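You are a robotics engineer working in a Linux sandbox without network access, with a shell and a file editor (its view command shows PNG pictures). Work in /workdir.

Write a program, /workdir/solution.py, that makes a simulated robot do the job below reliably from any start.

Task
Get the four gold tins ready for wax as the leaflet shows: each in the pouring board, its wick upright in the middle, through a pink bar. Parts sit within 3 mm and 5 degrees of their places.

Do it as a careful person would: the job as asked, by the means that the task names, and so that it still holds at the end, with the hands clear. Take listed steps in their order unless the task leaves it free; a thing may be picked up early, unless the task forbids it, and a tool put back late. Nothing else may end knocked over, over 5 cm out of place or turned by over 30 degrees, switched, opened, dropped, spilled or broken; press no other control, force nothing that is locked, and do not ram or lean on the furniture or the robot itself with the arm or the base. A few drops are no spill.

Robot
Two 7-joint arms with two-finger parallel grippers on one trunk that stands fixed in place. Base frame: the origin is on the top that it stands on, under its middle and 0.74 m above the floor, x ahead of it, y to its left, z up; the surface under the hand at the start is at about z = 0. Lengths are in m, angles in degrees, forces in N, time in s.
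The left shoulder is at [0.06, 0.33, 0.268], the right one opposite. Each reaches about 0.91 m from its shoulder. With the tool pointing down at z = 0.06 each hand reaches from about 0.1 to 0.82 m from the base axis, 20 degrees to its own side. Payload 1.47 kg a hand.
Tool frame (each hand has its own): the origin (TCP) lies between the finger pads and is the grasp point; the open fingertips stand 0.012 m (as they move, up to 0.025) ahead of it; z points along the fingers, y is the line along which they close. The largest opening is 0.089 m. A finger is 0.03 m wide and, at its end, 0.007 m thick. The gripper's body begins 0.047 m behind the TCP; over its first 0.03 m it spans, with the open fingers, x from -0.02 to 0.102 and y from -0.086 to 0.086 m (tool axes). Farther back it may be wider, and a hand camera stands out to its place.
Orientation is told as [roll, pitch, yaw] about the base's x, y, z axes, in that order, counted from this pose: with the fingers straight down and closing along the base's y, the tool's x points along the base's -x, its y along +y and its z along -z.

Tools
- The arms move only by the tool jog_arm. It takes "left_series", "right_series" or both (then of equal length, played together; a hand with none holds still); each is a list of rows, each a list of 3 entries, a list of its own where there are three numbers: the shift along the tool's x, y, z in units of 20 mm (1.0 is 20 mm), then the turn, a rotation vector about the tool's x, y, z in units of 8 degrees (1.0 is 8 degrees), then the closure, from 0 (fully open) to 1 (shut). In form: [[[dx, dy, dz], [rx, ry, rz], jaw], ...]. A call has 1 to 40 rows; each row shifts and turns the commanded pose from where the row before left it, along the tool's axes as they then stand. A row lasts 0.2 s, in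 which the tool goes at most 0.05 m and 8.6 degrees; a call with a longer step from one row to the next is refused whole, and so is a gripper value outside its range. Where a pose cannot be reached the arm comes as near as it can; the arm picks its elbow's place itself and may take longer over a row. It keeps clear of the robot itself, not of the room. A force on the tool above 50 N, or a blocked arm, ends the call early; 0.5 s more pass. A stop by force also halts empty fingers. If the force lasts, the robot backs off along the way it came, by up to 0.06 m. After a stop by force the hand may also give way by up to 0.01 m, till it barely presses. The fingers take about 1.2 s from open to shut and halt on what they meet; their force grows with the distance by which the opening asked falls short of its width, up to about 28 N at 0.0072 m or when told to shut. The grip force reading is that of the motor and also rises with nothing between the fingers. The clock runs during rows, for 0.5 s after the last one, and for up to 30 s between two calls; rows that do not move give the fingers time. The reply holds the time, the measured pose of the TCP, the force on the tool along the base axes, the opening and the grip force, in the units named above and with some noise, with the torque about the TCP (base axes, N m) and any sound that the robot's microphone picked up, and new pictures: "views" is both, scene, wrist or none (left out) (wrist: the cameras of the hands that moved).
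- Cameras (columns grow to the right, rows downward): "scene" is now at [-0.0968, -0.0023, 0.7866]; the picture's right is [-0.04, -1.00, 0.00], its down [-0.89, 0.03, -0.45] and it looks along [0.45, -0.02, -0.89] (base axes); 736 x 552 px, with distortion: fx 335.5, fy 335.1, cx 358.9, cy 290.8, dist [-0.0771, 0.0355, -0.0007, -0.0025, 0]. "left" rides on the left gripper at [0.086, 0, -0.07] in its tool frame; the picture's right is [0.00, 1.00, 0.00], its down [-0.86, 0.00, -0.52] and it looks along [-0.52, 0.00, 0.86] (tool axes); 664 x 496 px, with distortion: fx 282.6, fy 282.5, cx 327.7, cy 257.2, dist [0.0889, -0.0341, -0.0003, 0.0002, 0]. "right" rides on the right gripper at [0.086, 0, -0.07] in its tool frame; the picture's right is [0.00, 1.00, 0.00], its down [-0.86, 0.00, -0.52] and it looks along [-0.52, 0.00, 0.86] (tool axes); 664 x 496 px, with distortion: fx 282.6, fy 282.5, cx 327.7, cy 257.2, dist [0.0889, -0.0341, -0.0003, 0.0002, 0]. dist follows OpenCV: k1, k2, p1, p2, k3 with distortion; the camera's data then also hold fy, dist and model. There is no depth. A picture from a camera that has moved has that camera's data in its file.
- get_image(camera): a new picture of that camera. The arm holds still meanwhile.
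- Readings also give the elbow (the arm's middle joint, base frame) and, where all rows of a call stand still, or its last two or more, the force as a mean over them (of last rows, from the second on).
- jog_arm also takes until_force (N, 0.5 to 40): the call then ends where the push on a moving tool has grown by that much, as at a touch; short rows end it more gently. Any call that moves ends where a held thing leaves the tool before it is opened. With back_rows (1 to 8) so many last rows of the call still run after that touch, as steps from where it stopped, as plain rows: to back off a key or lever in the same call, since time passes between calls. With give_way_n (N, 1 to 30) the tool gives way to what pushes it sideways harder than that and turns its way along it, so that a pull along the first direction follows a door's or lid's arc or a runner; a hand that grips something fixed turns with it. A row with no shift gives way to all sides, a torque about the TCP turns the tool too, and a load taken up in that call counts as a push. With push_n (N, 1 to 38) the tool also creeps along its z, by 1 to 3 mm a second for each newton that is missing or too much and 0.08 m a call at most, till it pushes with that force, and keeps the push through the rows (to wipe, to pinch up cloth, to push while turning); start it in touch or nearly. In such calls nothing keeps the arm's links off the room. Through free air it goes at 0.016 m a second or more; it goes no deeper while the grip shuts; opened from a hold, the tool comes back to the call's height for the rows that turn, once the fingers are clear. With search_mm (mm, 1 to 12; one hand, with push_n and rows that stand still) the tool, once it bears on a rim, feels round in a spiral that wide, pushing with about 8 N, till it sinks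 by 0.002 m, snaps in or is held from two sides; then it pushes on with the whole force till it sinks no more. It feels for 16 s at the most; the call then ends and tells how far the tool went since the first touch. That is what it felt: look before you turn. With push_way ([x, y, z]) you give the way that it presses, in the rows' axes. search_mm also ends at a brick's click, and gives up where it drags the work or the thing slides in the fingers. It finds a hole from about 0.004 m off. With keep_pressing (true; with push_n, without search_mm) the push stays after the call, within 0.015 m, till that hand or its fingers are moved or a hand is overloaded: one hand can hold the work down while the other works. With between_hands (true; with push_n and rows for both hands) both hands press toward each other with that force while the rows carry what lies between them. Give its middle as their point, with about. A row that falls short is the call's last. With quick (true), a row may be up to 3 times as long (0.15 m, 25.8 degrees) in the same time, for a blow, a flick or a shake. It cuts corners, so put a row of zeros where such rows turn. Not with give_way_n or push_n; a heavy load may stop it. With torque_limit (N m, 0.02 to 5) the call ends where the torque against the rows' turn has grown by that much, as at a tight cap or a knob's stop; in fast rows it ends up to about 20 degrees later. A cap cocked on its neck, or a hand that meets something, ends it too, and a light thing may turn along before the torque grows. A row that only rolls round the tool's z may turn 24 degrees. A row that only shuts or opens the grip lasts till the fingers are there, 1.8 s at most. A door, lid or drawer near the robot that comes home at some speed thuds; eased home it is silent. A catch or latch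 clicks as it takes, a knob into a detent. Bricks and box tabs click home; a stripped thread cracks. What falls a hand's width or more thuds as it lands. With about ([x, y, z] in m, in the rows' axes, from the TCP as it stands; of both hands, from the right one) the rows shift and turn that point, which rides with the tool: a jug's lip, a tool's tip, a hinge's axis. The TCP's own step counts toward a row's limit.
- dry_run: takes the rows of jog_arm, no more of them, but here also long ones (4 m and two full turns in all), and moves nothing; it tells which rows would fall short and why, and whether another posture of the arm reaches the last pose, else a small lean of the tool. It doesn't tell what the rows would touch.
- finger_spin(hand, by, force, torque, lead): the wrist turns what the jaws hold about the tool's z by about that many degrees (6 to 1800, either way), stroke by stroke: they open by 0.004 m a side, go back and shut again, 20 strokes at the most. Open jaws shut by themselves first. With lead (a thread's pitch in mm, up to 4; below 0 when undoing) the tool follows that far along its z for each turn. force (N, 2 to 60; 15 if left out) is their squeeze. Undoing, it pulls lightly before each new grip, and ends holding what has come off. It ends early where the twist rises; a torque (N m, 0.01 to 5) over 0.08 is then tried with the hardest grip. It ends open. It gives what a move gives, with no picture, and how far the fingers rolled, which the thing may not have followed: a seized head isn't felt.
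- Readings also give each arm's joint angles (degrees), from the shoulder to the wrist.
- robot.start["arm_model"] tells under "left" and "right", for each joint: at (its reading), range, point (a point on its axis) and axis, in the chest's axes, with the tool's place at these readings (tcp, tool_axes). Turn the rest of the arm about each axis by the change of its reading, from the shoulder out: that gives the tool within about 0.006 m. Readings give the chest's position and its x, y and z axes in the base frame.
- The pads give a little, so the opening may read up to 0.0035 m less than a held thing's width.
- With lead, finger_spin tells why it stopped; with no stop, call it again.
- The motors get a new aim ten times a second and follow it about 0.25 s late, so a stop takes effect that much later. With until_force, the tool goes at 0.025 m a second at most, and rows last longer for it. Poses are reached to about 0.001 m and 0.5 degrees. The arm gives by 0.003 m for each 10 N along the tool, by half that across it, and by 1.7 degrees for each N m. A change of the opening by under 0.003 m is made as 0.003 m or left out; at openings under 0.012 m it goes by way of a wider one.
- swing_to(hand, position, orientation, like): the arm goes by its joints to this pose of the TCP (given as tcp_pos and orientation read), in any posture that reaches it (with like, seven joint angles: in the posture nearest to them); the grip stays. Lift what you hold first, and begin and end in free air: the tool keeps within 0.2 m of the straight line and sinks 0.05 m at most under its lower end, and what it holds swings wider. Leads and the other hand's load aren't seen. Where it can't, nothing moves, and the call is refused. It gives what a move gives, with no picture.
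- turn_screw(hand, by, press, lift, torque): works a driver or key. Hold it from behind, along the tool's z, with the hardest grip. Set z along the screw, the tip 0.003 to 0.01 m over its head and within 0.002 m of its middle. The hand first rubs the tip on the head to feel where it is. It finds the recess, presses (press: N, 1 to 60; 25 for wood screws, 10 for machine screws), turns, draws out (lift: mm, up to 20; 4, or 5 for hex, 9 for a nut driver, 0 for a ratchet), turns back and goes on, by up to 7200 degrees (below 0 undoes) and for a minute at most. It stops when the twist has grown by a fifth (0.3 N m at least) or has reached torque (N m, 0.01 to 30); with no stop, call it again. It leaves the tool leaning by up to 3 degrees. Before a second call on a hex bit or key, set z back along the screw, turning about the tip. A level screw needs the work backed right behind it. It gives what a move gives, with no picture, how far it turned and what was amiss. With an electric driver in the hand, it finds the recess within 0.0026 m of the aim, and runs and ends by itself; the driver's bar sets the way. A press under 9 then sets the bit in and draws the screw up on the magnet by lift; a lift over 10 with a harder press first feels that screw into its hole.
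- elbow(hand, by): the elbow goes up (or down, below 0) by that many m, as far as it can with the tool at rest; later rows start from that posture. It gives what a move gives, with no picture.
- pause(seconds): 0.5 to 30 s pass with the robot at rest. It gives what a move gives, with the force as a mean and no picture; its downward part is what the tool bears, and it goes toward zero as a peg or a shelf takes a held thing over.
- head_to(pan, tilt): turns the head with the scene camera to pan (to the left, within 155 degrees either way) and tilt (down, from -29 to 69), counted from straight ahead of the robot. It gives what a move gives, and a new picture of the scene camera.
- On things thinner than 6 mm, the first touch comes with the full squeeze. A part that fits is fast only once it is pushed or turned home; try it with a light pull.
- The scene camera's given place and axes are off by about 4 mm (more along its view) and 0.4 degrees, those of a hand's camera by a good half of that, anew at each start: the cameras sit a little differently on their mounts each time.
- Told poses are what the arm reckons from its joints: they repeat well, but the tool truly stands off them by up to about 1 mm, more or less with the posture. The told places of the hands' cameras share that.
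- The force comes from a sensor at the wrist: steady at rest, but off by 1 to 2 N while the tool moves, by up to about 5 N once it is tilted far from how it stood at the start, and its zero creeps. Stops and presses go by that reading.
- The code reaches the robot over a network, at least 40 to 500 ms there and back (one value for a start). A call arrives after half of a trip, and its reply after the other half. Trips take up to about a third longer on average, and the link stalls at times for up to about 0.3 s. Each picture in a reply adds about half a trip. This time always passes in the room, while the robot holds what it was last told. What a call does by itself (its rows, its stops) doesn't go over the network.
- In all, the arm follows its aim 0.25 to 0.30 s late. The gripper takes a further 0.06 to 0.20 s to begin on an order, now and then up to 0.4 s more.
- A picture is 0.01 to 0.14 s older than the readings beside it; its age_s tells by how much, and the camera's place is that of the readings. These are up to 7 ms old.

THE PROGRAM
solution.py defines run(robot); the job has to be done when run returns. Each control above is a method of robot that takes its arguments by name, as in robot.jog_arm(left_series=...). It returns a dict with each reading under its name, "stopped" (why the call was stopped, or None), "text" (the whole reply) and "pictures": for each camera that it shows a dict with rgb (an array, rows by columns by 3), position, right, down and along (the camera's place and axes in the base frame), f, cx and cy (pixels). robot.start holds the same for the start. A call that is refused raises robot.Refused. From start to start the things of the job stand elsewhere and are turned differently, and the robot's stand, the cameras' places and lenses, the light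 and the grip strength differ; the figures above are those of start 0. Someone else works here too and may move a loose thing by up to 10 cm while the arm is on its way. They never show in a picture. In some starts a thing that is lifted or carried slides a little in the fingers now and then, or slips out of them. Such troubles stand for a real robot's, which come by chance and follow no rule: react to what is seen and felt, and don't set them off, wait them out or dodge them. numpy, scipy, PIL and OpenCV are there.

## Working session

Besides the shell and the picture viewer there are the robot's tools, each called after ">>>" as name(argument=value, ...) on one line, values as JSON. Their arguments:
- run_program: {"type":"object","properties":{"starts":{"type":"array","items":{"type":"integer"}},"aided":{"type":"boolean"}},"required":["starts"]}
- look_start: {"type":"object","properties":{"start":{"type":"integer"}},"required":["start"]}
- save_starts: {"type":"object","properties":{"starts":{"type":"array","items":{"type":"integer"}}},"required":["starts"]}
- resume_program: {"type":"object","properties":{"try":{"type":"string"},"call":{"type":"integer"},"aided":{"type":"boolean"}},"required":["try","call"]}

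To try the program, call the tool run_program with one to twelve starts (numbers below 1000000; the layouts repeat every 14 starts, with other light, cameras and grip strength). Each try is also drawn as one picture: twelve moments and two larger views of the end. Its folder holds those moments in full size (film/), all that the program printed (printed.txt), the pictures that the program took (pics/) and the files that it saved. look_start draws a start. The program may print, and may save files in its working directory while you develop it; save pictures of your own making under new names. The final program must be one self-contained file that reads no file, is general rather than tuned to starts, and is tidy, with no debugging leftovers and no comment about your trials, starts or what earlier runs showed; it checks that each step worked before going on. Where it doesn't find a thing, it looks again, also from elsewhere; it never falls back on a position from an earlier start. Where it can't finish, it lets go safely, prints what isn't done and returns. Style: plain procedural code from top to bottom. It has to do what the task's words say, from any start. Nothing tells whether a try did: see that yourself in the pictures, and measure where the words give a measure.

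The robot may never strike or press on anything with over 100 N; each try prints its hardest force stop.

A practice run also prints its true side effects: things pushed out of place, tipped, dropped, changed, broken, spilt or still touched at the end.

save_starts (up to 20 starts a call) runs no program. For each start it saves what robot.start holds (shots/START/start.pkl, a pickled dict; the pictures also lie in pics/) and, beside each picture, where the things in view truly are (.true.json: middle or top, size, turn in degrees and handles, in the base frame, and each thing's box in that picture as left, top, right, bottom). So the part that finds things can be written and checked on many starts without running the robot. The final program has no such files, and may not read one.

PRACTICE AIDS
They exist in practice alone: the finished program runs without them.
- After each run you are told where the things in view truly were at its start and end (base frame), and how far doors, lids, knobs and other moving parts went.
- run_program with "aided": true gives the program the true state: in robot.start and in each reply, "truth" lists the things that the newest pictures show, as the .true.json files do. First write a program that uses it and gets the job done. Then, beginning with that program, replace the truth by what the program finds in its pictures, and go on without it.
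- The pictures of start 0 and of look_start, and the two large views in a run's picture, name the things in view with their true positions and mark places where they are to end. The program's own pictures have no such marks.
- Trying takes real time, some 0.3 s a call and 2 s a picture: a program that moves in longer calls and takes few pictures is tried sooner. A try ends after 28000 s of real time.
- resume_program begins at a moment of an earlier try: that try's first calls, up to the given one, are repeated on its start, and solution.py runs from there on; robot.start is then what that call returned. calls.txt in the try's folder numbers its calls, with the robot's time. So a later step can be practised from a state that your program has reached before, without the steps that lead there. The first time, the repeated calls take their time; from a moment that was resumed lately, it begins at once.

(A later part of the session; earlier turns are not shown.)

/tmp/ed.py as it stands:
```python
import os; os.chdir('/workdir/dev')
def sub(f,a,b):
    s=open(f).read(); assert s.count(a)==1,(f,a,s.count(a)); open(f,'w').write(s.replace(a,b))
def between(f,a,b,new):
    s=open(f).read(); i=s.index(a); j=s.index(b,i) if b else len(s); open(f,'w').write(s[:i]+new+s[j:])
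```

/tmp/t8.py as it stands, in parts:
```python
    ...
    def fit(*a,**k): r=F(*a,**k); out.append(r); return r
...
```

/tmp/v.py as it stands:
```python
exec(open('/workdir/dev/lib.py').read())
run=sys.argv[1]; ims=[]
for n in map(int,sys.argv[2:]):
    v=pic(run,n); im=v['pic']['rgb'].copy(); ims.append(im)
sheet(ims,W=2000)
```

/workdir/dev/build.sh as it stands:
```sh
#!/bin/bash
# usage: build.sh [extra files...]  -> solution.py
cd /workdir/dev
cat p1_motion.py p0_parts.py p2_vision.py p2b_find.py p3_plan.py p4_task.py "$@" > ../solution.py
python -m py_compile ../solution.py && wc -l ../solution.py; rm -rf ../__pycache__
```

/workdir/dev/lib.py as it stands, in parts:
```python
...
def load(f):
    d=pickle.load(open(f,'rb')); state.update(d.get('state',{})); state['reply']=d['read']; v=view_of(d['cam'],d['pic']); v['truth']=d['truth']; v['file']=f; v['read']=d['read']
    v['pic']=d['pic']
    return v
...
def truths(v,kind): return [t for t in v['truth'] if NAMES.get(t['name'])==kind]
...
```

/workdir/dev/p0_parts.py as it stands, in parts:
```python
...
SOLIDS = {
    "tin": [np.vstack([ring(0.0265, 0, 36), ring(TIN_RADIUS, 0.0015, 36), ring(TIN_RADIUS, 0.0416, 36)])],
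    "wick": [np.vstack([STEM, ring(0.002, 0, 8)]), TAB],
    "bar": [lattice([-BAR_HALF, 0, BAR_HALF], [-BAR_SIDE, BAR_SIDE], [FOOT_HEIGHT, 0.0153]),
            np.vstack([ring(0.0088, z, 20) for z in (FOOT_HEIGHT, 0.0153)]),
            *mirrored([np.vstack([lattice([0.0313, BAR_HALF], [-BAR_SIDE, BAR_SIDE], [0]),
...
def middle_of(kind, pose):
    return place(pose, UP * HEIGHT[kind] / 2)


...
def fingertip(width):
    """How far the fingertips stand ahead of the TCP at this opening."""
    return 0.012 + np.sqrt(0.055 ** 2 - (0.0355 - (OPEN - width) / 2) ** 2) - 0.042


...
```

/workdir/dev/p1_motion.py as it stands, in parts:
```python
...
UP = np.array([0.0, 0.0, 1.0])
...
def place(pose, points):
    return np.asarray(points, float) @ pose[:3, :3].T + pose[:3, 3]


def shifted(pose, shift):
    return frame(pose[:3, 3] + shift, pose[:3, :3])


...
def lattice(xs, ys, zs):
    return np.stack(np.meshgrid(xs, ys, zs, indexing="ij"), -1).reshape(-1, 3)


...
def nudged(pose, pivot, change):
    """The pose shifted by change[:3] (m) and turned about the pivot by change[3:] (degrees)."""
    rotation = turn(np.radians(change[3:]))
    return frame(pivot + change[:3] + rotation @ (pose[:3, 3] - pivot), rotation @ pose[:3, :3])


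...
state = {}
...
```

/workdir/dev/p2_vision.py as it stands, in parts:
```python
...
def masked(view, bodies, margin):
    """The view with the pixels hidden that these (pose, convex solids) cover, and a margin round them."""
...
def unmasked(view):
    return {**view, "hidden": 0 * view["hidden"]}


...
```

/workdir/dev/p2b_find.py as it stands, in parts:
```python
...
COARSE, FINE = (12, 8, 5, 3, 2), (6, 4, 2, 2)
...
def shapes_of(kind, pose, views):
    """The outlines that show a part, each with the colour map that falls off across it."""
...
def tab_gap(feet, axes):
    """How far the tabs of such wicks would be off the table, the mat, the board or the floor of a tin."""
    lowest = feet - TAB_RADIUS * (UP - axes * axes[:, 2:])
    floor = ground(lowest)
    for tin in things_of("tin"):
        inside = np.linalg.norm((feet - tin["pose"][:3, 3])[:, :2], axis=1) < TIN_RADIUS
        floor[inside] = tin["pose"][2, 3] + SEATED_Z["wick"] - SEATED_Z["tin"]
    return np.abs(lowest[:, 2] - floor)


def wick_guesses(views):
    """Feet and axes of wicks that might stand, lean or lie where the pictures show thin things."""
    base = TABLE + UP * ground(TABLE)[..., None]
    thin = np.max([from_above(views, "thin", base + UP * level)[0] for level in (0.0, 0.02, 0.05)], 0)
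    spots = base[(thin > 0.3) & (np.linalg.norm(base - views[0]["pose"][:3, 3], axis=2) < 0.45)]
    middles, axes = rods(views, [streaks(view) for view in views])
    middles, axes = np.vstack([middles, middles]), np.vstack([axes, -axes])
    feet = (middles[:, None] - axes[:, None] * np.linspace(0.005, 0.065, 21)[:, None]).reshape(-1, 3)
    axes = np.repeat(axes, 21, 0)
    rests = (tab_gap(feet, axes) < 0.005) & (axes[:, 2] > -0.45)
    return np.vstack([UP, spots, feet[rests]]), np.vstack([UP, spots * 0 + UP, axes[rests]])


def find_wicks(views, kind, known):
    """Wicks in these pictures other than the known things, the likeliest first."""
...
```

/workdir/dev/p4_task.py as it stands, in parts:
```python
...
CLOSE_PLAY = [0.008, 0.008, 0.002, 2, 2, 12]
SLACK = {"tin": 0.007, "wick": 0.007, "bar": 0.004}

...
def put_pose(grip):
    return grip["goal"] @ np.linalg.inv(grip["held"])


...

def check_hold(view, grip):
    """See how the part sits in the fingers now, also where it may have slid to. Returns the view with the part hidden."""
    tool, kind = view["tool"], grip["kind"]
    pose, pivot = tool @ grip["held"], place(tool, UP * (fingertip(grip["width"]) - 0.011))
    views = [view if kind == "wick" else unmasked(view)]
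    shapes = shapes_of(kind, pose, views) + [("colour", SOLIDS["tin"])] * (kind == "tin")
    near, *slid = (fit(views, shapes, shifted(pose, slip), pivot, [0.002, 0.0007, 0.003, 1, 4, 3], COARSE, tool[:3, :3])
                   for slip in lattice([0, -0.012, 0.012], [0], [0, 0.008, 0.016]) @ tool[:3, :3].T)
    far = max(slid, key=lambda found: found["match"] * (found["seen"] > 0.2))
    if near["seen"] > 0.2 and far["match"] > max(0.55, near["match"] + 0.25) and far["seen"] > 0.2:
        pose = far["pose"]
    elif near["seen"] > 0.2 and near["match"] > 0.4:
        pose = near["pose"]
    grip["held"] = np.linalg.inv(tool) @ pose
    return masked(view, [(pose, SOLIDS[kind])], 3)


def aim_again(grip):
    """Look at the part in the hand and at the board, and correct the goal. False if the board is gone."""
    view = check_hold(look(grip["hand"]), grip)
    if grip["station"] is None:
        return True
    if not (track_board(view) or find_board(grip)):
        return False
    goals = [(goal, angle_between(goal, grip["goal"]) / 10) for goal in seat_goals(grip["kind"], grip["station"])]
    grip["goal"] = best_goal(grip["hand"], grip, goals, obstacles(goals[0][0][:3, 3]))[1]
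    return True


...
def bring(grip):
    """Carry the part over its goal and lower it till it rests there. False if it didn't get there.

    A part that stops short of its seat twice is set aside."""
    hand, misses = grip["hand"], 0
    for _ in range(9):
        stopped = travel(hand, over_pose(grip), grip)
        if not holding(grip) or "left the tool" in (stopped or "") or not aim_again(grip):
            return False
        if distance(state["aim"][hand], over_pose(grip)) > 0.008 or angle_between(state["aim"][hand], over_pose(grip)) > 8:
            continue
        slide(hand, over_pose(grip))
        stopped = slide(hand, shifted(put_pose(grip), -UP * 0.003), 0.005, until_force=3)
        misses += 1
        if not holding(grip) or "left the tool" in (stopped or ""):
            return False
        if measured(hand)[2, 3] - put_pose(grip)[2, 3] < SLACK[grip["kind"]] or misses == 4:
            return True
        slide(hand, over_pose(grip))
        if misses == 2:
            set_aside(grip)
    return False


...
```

```bash
cd /workdir; awk '$1>=212 && $1<=256' runs/021_start70/log.txt | cut -c1-200; echo; awk '$1>=150 && $1<=192' runs/021_start67/log.txt | cut -c1-200
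```

```text
 213   pic 34 right take
 213   refit wick True [0.95 0.93] seen 1.00 strain 0.6 at [308.1, -302.5, 38.2] tilt 0.2 err [0.1, 0.5, -4.8] truetilt 0
 213 plan right wick [308.2, -302.4, 1.7] -> 0 cost 1.0 put 0.6 w 0.003/0.022 tilt 0/0 twist 52/57 cpu 0.7
 218   pic 35 right take
 218   refit wick True [0.95 0.91] seen 1.00 strain 0.1 at [308.1, -301.5, 38.5] tilt 0.1 err [0.1, 1.5, -4.5] truetilt 0
 219 take wick True 0.0028 pic 35
 223   pic 36 right aim_again
 223   hold moved [-0.7, 0.0, -0.9] [ 0.  -0.9 -0. ] at [335.8, -85.3, 109.6] tilt 1.0 err [-1.2, 0.7, -4.4] truetilt 0
 223   board True at [283.3, -129.8, 9.5] tilt 0.1 err [-0.7, -0.8, -1.5] truetilt 0 dyaw -0.3
 228   stop right stopped in row 13 (right hand): the force on the tool changed by as much as was asked; the commanded pose now  [0.5, -1.5, 2.0] [0.2, -0.1, 0.8]
 228 bring wick True [0.5, -1.5, -1.0] 0.0028
 232   pic 37 right inspect
 232   board True at [283.2, -129.9, 9.6] tilt 0.1 err [-0.8, -0.9, -1.4] truetilt 0 dyaw -0.3
 232   refit wick True [0.86 0.85] seen 1.00 strain 0.6 at [336.3, -89.5, 50.8] tilt 2.2 err [0.3, -4.5, -3.2] truetilt 9
 232   threaded 0 True
 232   in_place wick 0 False [-3.2, -1.5, -0.2] tilt 2.2 twist -45.3
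 236   pic 38 right inspect
 236   board True at [283.1, -129.5, 10.0] tilt 0.1 err [-0.9, -0.5, -1.0] truetilt 0 dyaw -0.3
 236   refit wick True [0.88 0.82] seen 1.00 strain 3.2 at [335.5, -85.9, 51.4] tilt 8.4 err [-0.5, -0.9, -2.6] truetilt 9
 236   threaded 0 True
 236   in_place wick 0 False [-4.1, -1.5, 0.4] tilt 8.3 twist -45.3
 236 inspect wick 0 False known at [335.5, -85.9, 51.4] tilt 8.4 err [-0.5, -0.9, -2.6] truetilt 9 pic 38
 236 plan right wick [337.0, -91.1, 15.3] -> 0 cost 2.3 put 1.0 w 0.003/0.022 tilt 5/7 twist 101/107 cpu 0.7
 236 MOVE right wick [335.5, -85.9, 51.4] tilt 8 -> 0 cost 2 w 3 lean 5/7
 239   pic 39 right take
 239   refit wick True [0.9  0.93] seen 0.91 strain 0.2 at [335.2, -85.8, 51.5] tilt 8.7 err [-0.8, -0.8, -2.5] truetilt 9
 239 plan right wick [336.8, -91.1, 15.5] -> 0 cost 2.0 put 1.1 w 0.003/0.022 tilt 5/7 twist 101/107 cpu 0.8
 244   pic 40 right take
 244   refit wick True [0.76 0.89] seen 0.84 strain 0.3 at [335.5, -85.4, 51.8] tilt 8.6 err [-0.5, -0.4, -2.2] truetilt 9
 246 take wick True 0.0028 pic 40
 247   pic 41 right aim_again
 247   hold moved [0.0, 0.1, -0.4] [ 0.   0.3 -0.2] at [336.1, -87.2, 109.8] tilt 0.4 err [-0.9, -0.2, -1.2] truetilt 1
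 247   board True at [283.0, -129.8, 9.7] tilt 0.1 err [-1.0, -0.8, -1.3] truetilt 0 dyaw -0.3
 252   stop right stopped in row 13 (right hand): the force on the tool changed by as much as was asked; the commanded pose now  [-0.0, -0.2, 3.3] [-0.3, -0.2, 1.2]
 252 bring wick True [-0.0, -0.2, 0.3] 0.0028

 152   pic 23 left take
 152   refit tin True [0.96] seen 1.00 strain 0.2 at [233.9, 371.7, 26.3] tilt 12.6 err [-0.1, -0.3, 0.3] truetilt 12
 154 take tin True 0.0555 pic 23
 161   pic 24 left aim_again
 161   hold moved [0.5, 0.0, -1.2] [-0.1  0.4  0.3] at [228.9, -42.5, 93.6] tilt 0.6 err [-0.1, 0.5, 0.6] truetilt 1
 161   board True at [272.1, -94.5, 10.7] tilt 0.0 err [0.1, -0.5, -0.3] truetilt 0 dyaw -0.1
 165   stop left stopped in row 13 (left hand): the force on the tool changed by as much as was asked; the commanded pose now l [-0.2, -0.1, 8.5] [0.1, 2.2, -0.2]
 165 bring tin True [-0.2, -0.1, 5.5] 0.0555
 169   pic 25 left inspect
 169   board True at [272.0, -94.7, 11.0] tilt 0.0 err [-0.0, 0.3, -0.0] truetilt 0 dyaw -0.1
 169   refit tin True [0.91] seen 1.00 strain 1.4 at [229.6, -39.6, 34.0] tilt 3.6 err [-0.4, 1.4, -2.0] truetilt 6
 169   in_place tin 1 False [1.0, -0.0, 1.1] tilt 3.6 twist 14.8
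 173   pic 26 left inspect
 173   board True at [272.4, -94.7, 11.0] tilt 0.2 err [0.4, 0.3, 0.0] truetilt 0 dyaw 0.0
 173   refit tin True [0.96] seen 1.00 strain 2.1 at [229.6, -41.0, 35.7] tilt 5.5 err [-0.4, 0.0, -0.3] truetilt 6
 173   in_place tin 1 False [-1.0, 0.3, 3.0] tilt 5.5 twist 14.8
 173 inspect tin 1 False known at [229.6, -41.0, 35.7] tilt 5.5 err [-0.4, 0.0, -0.3] truetilt 6 pic 26
 173 plan left tin [229.3, -42.9, 14.8] -> 1 cost 1.8 put 0.7 w 0.056/0.078 tilt 5/2 twist 253/256 cpu 0.7
 173 MOVE left tin [229.6, -41.0, 35.7] tilt 5 -> 1 cost 2 w 56 lean 5/2
 176   pic 27 left take
 176   refit tin True [0.95] seen 1.00 strain 0.4 at [229.8, -40.7, 36.0] tilt 6.2 err [-0.2, 0.3, 0.0] truetilt 6
 176 plan left tin [229.6, -43.0, 15.1] -> 1 cost 1.9 put 0.8 w 0.056/0.078 tilt 5/3 twist 270/272 cpu 0.7
 181   pic 28 left take
 181   refit tin True [0.8] seen 1.00 strain 0.6 at [230.4, -40.2, 37.2] tilt 5.4 err [0.4, 0.8, 1.2] truetilt 6
 184 take tin True 0.0552 pic 28
 186   pic 29 left aim_again
 186   hold moved [-0.9, 0.1, 0.4] [-0.2 -3.7 -0.3] at [229.0, -42.5, 90.4] tilt 3.5 err [-0.0, 0.5, 0.4] truetilt 0
 186   board True at [272.5, -94.0, 10.9] tilt 0.2 err [0.5, 1.0, -0.1] truetilt 0 dyaw -0.1
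 190   stop left stopped in row 13 (left hand): the force on the tool changed by as much as was asked; the commanded pose now l [-0.6, -0.0, 4.5] [0.0, 0.1, -0.2]
 190 bring tin True [-0.6, -0.0, 1.5] 0.0552
```

```bash
cd /workdir; for r in runs/01[4-9]_* runs/02[01]_*; do l=$(grep look_over $r/log.txt | sed -n 2p); case "$l" in *"'wick mat', 'tin mat'"*) ;; *) echo $r $l;; esac; done; grep -n "found wick" runs/021_start70/log.txt | head; python /tmp/v.py 021_start70 1 2 3 4 5 6
```

```text
12:  27   found wick [0.82 0.71] score 1.20 seen 1.00 at [363.2, -304.2, 42.2] tilt 0.3 err [-0.8, -1.2, -0.8] truetilt 0
13:  27   found wick [0.75 0.65] score 0.94 seen 1.00 at [251.1, -304.2, 42.3] tilt 0.3 err [-0.9, -1.2, -0.7] truetilt 0
14:  27   found wick [0.7  0.65] score 0.78 seen 1.00 at [307.0, -304.4, 38.3] tilt 1.3 err [-1.0, -1.4, -4.7] truetilt 0
15:  27   found wick [0.57 0.68] score 0.61 seen 1.00 at [195.1, -304.1, 42.0] tilt 0.2 err [-0.9, -1.1, -1.0] truetilt 0
```

View /tmp/a.png

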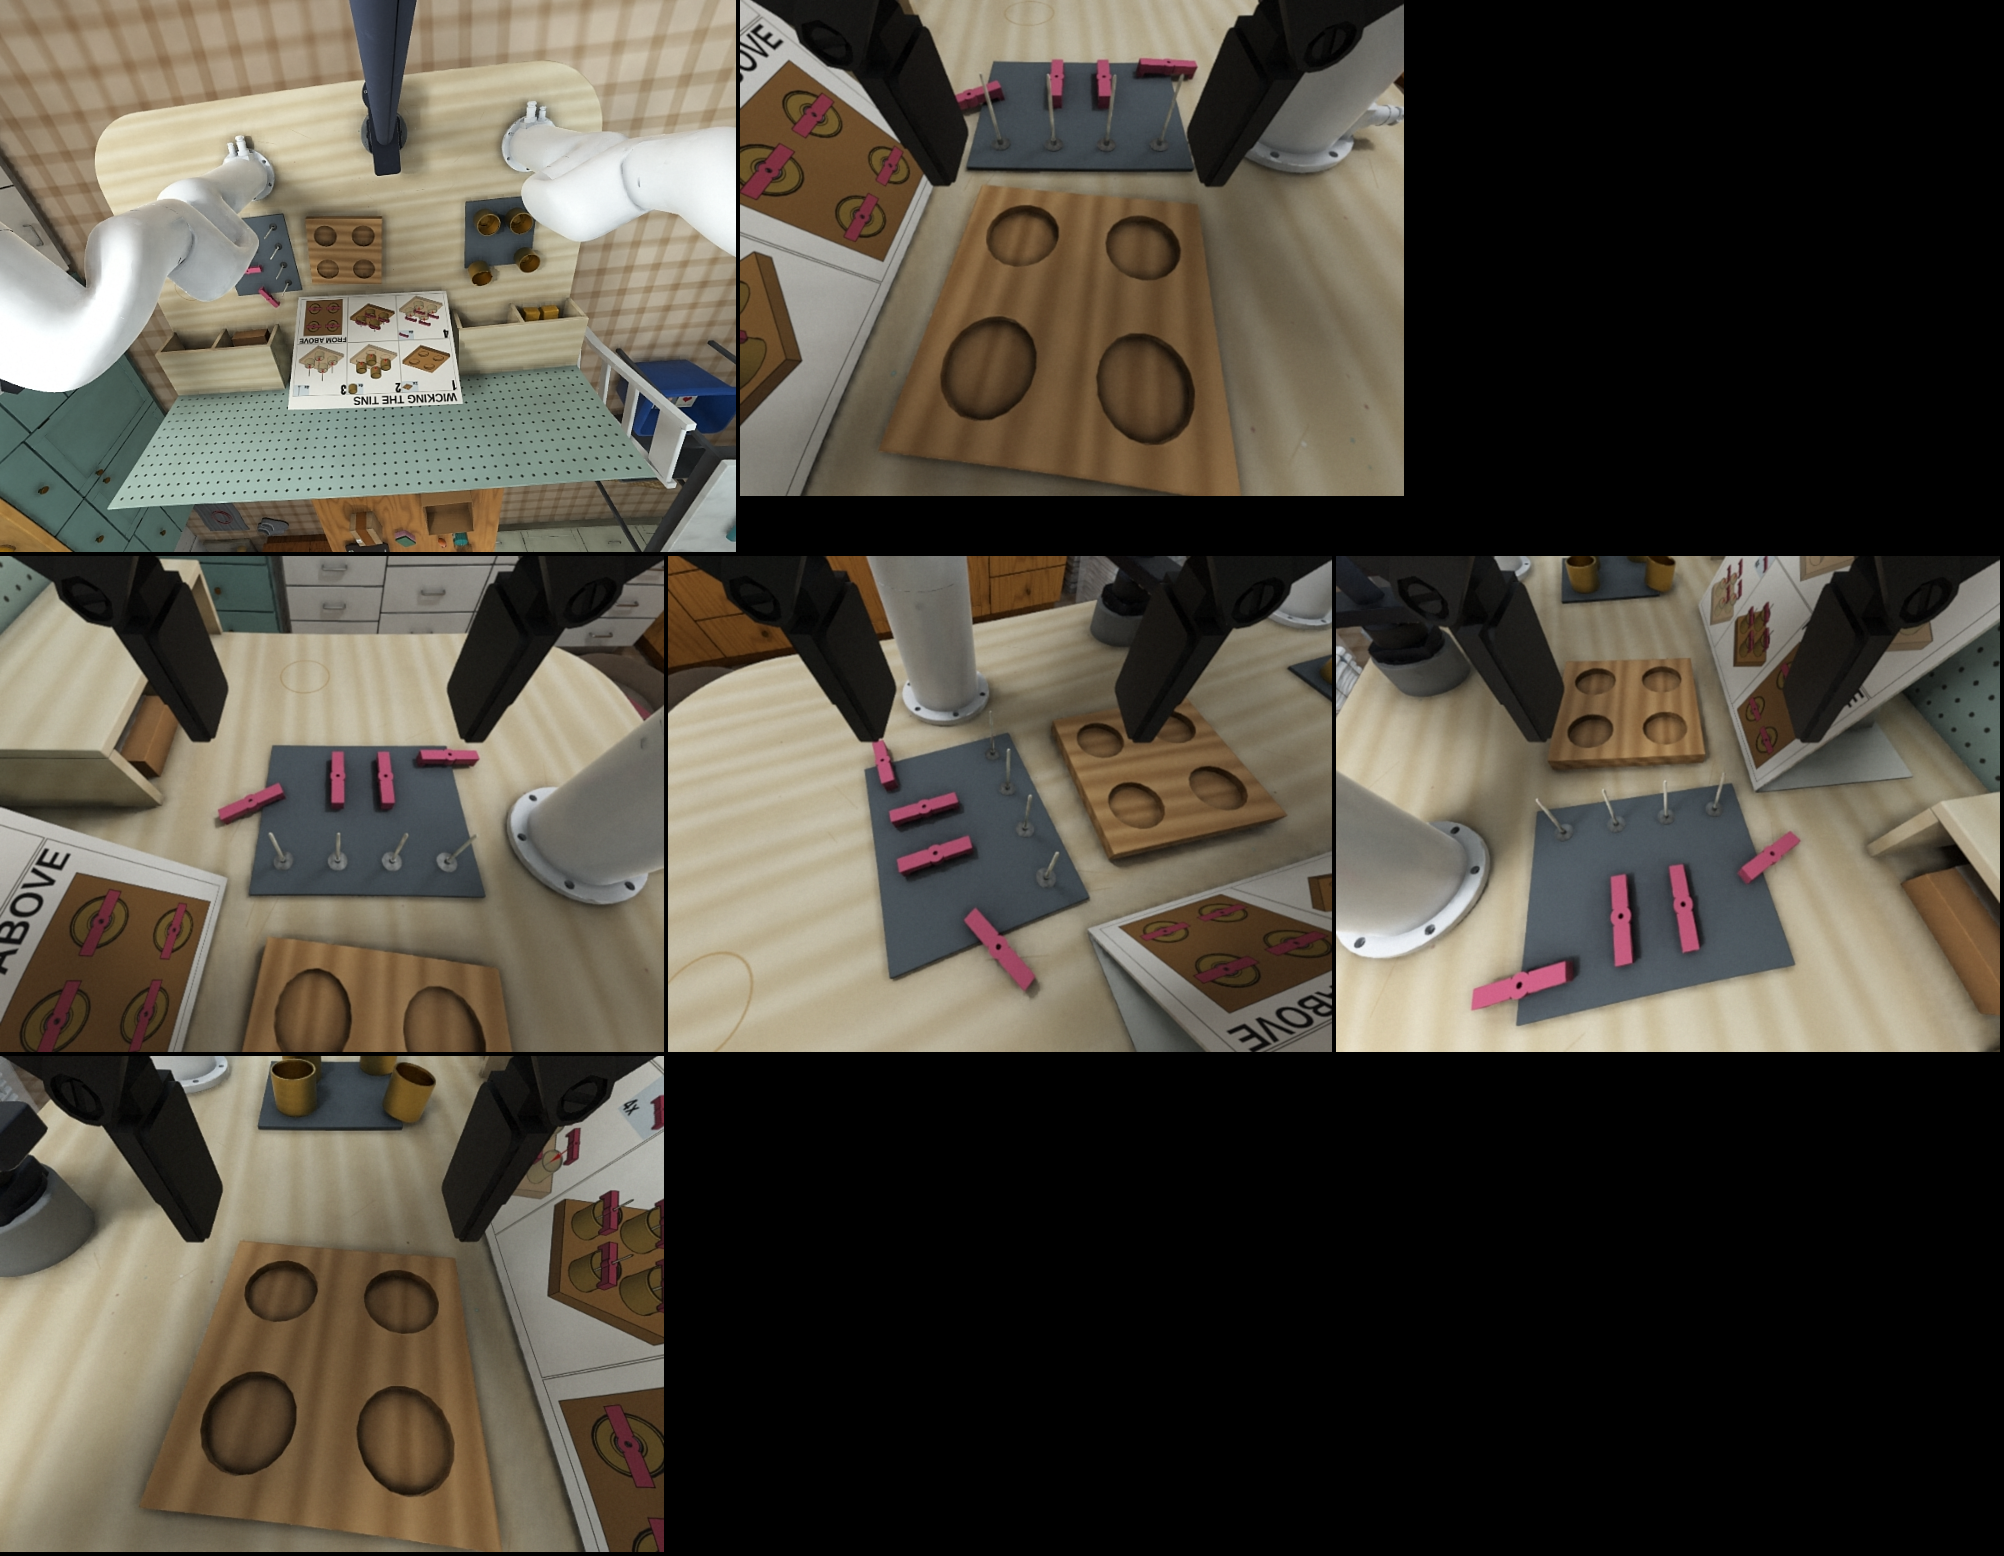

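```bash
cd /workdir; cat > /tmp/e3.py <<'EOF'
exec(open('/tmp/ed.py').read())
sub('p2b_find.py','''    """How far the tabs of such wicks would be off the table, the mat, the board or the floor of a tin."""''','''    """How far the tabs of such wicks would be above the table, the mat, the board or the floor of a tin."""''')
sub('p2b_find.py','    return np.abs(lowest[:, 2] - floor)\n','    return lowest[:, 2] - floor\n')
sub('p2b_find.py','''    rests = (tab_gap(feet, axes) < 0.005) & (axes[:, 2] > -0.45)
''','''    gap = tab_gap(feet, axes)
    rests = (np.abs(gap) < 0.005) & (axes[:, 2] > -0.45)
    feet[:, 2] -= gap * (axes[:, 2] > 0.98)
''')
between('p4_task.py','def check_hold(view, grip):','def aim_again(grip):','''def check_hold(view, grip):
    """See how the part sits in the fingers now, also where it may have slid to. Returns the view with the part hidden."""
    tool, kind, pivot = view["tool"], grip["kind"], UP * (fingertip(grip["width"]) - 0.011)
    views = [view if kind == "wick" else unmasked(view)]
    shapes = shapes_of(kind, tool @ grip["held"], views) + [("colour", SOLIDS["tin"])] * (kind == "tin")

    def fit_from(held, play=1):
        found = fit(views, shapes, tool @ held, place(tool, pivot), play * HOLD_PLAY, COARSE, tool[:3, :3])
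        return found["match"] * (found["seen"] > 0.2), found["seen"], np.linalg.inv(tool) @ found["pose"]

    match, seen, held = fit_from(grip["held"])
    if match > 0.4:
        grip["held"] = held
    if seen > 0.2 and match < 0.75:
        changes = [np.r_[slip, swing] for slip in SLIPS for swing in (SWINGS if kind == "wick" else SWINGS[:1])]
        best, _, held = max((fit_from(nudged(grip["held"], pivot, change)) for change in changes), key=lambda found: found[0])
        if best > max(0.55, match + 0.25):
            grip["held"] = fit_from(held, 3)[2]
    return masked(view, [(tool @ grip["held"], SOLIDS[kind])], 3)


''')
sub('p4_task.py','''SLACK = {''','''HOLD_PLAY = np.array([0.002, 0.0007, 0.003, 1, 4, 3])
SLIPS, SWINGS = lattice([0, -0.012, 0.012], [0], [0, 0.008, 0.016]), lattice([0, -5, 5], [0, -7, 7], [0])
SLACK = {''')
sub('p4_task.py','shifted(put_pose(grip), -UP * 0.003), 0.005, until_force=3)','shifted(put_pose(grip), -UP * 0.005), 0.005, until_force=3)')
EOF
python /tmp/e3.py; time python /tmp/t8.py tin,wick,bar
```

```text
014_start29/024 tin [ 1.3 -0.5 -0.3] -> [ 2.1 -1.  -2.1] tilt true 1 est 0 match 0.67 best 0.68
014_start29/057 bar [ 1.9 -0.1  3.6] -> [2.3 0.1 4.3] tilt true 75 est 104 match 0.60 best 0.60
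014_start31/020 tin [-1.  -0.5  3.9] -> [-0.1 -0.3 -0.1] tilt true 1 est 1 match 0.87 best 0.87
014_start36/024 tin [ 3.4 -0.5  6.5] -> [ 0.3 -0.3 -0.5] tilt true 2 est 3 match 0.59 best 0.90
016_start42/033 tin [-2.   0.  -4.3] -> [-3.9  0.1 -4.5] tilt true 90 est 114 match 0.78 best 0.78
016_start44/036 tin [0.9 0.6 3.7] -> [0.6 0.5 0.1] tilt true 3 est 3 match 0.88 best 0.88
016_start45/047 wick [ 0.7 -0.8 -3.5] -> [ 1.1 -0.8 -2.8] tilt true 0 est 1 match 0.87 best 0.87
017_start46/030 tin [ 0.8 -0.   8.7] -> [-0.   0.1  0.2] tilt true 0 est 0 match 0.86 best 0.86
017_start46/158 wick [ 2.9  0.1 -1.1] -> [ 2.4  0.1 -0.8] tilt true 1 est 1 match 0.88 best 0.88
019_start50/085 wick [-0.9 -1.2 -1.2] -> [-0.9 -1.2 -1.2] tilt true 0 est 0 match 0.37 best 0.58
019_start52/054 wick [13.9 -1.1 16.6] -> [-0.4 -0.3  4.3] tilt true 2 est 6 match 0.39 best 0.79
019_start52/055 wick [18.1 -1.8 16.1] -> [-0.1 -0.5  0.9] tilt true 9 est 11 match 0.47 best 0.82
019_start52/056 wick [18.4 -0.8 15.8] -> [-0.  -0.  -0.8] tilt true 10 est 11 match 0.21 best 0.86
019_start52/057 wick [18.6  0.2 15.6] -> [ 0.5  0.3 -1.1] tilt true 10 est 12 match 0.21 best 0.89
019_start52/128 bar [-1.2  0.1  3.7] -> [-0.2  0.2  0.5] tilt true 2 est 3 match 0.94 best 0.94
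021_start59/047 wick [11.  -3.8 17. ] -> [-1.2 -0.5  0.9] tilt true 8 est 7 match 0.49 best 0.93
021_start59/048 wick [16.2 -1.4 16.6] -> [ 1.9 -0.1 -7. ] tilt true 16 est 8 match 0.48 best 0.75
021_start59/049 wick [17.8 -0.1 17.8] -> [-0.4 -0.8 -0.1] tilt true 18 est 16 match 0.23 best 0.73
021_start59/050 wick [17.6  0.7 17.7] -> [  2.6  -1.3 -11.7] tilt true 18 est 2 match 0.13 best 0.56
021_start63/012 tin [1.6 0.  5.7] -> [ 0.6  0.2 -0.4] tilt true 1 est 1 match 0.81 best 0.81
021_start64/020 tin [-1.2 -0.4 15.4] -> [-0.2 -0.1 -0.2] tilt true 2 est 2 match 0.22 best 0.87
021_start65/050 bar [-1.2  0.   3.4] -> [-0.7  0.1 -0.2] tilt true 1 est 4 match 0.91 best 0.91
021_start66/064 bar [-1.3  0.5  3. ] -> [-0.3  0.2  0.5] tilt true 1 est 2 match 0.85 best 0.85
021_start67/046 wick [ 1.4 -0.2 -3.4] -> [ 1.5  0.  -2.6] tilt true 1 est 0 match 0.83 best 0.83
021_start69/021 tin [-1.3  0.8  2.7] -> [-0.2  0.5  0.2] tilt true 2 est 2 match 0.87 best 0.87
021_start70/036 wick [ 0.2 -1.  -5.3] -> [ 0.9 -1.1 -4.4] tilt true 0 est 1 match 0.78 best 0.78
021_start70/058 bar [-3.1 -0.1 -0.2] -> [-2.1 -0.1 -0.1] tilt true 1 est 0 match 0.78 best 0.78
tin 190 [[0.2, 0.6, 1.1, 2.0, 15.5], [0.0, 0.3, 0.8, 1.3, 5.9], [22.4, 77.2, 86.6, 89.5, 92.0], [62.9, 78.2, 86.7, 89.7, 92.0], [0.0, 0.0, 0.0, 0.0, 0.1]]
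wick 159 [[0.2, 0.6, 1.2, 2.2, 25.2], [0.1, 0.4, 1.0, 1.9, 12.0], [0.0, 60.3, 78.2, 91.1, 97.1], [0.0, 68.4, 79.1, 91.4, 97.1], [0.0, 0.0, 0.0, 0.8, 0.8]]
bar 166 [[0.1, 0.6, 1.2, 2.2, 4.1], [0.1, 0.3, 0.7, 1.4, 4.9], [59.5, 77.1, 89.2, 91.9, 93.9], [59.5, 77.1, 89.2, 91.9, 93.9], [0.0, 0.0, 0.0, 0.0, 0.1]]
real	0m42.517s
user	1m15.477s
sys	0m6.223s
```

```bash
cd /workdir; cat > /tmp/t14.py <<'EOF'
exec(open('/workdir/dev/lib.py').read())
from multiprocessing import Pool
def job(run):
    fs=sorted(glob.glob(run+'/*.pkl'))
    vs=[load(f) for f in fs[2:5]]; load(fs[5])
    state['things']=[t for t in state['things'] if t['kind']!='wick']
    T=[t for v in vs for t in truths(v,'wick')]
    P=find_wicks(vs,'wick',state['things'])[:4]
    return run,[min((middle_of('wick',p['pose'])-t['centre'] for t in T),key=np.linalg.norm)*1000 for p in P]
runs=[r for p in ('014','015','016','017','019','021') for r in sorted(glob.glob('/workdir/runs/%s_*'%p))]
with Pool(2) as P: A=P.map(job,runs)
for r,e in A:
    if len(e)<4 or np.abs(e).max()>2.5: print(r,np.array(e))
E=np.vstack([e for r,e in A]); print(len(A),len(E),E.mean(0),E.std(0),np.abs(E).max(0))
EOF
time python /tmp/t14.py; dev/build.sh wrap.py
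```

```text
/workdir/runs/014_start30 [[-0.65 -0.08 -0.59]
 [-0.75  0.18 -0.59]
 [-0.78  0.64 -0.27]]
37 147 [-0.33  0.17 -0.48] [0.54 0.62 0.36] [1.84 2.03 1.48]
1585 ../solution.py
real	0m22.744s
user	0m39.204s
sys	0m3.003s
```

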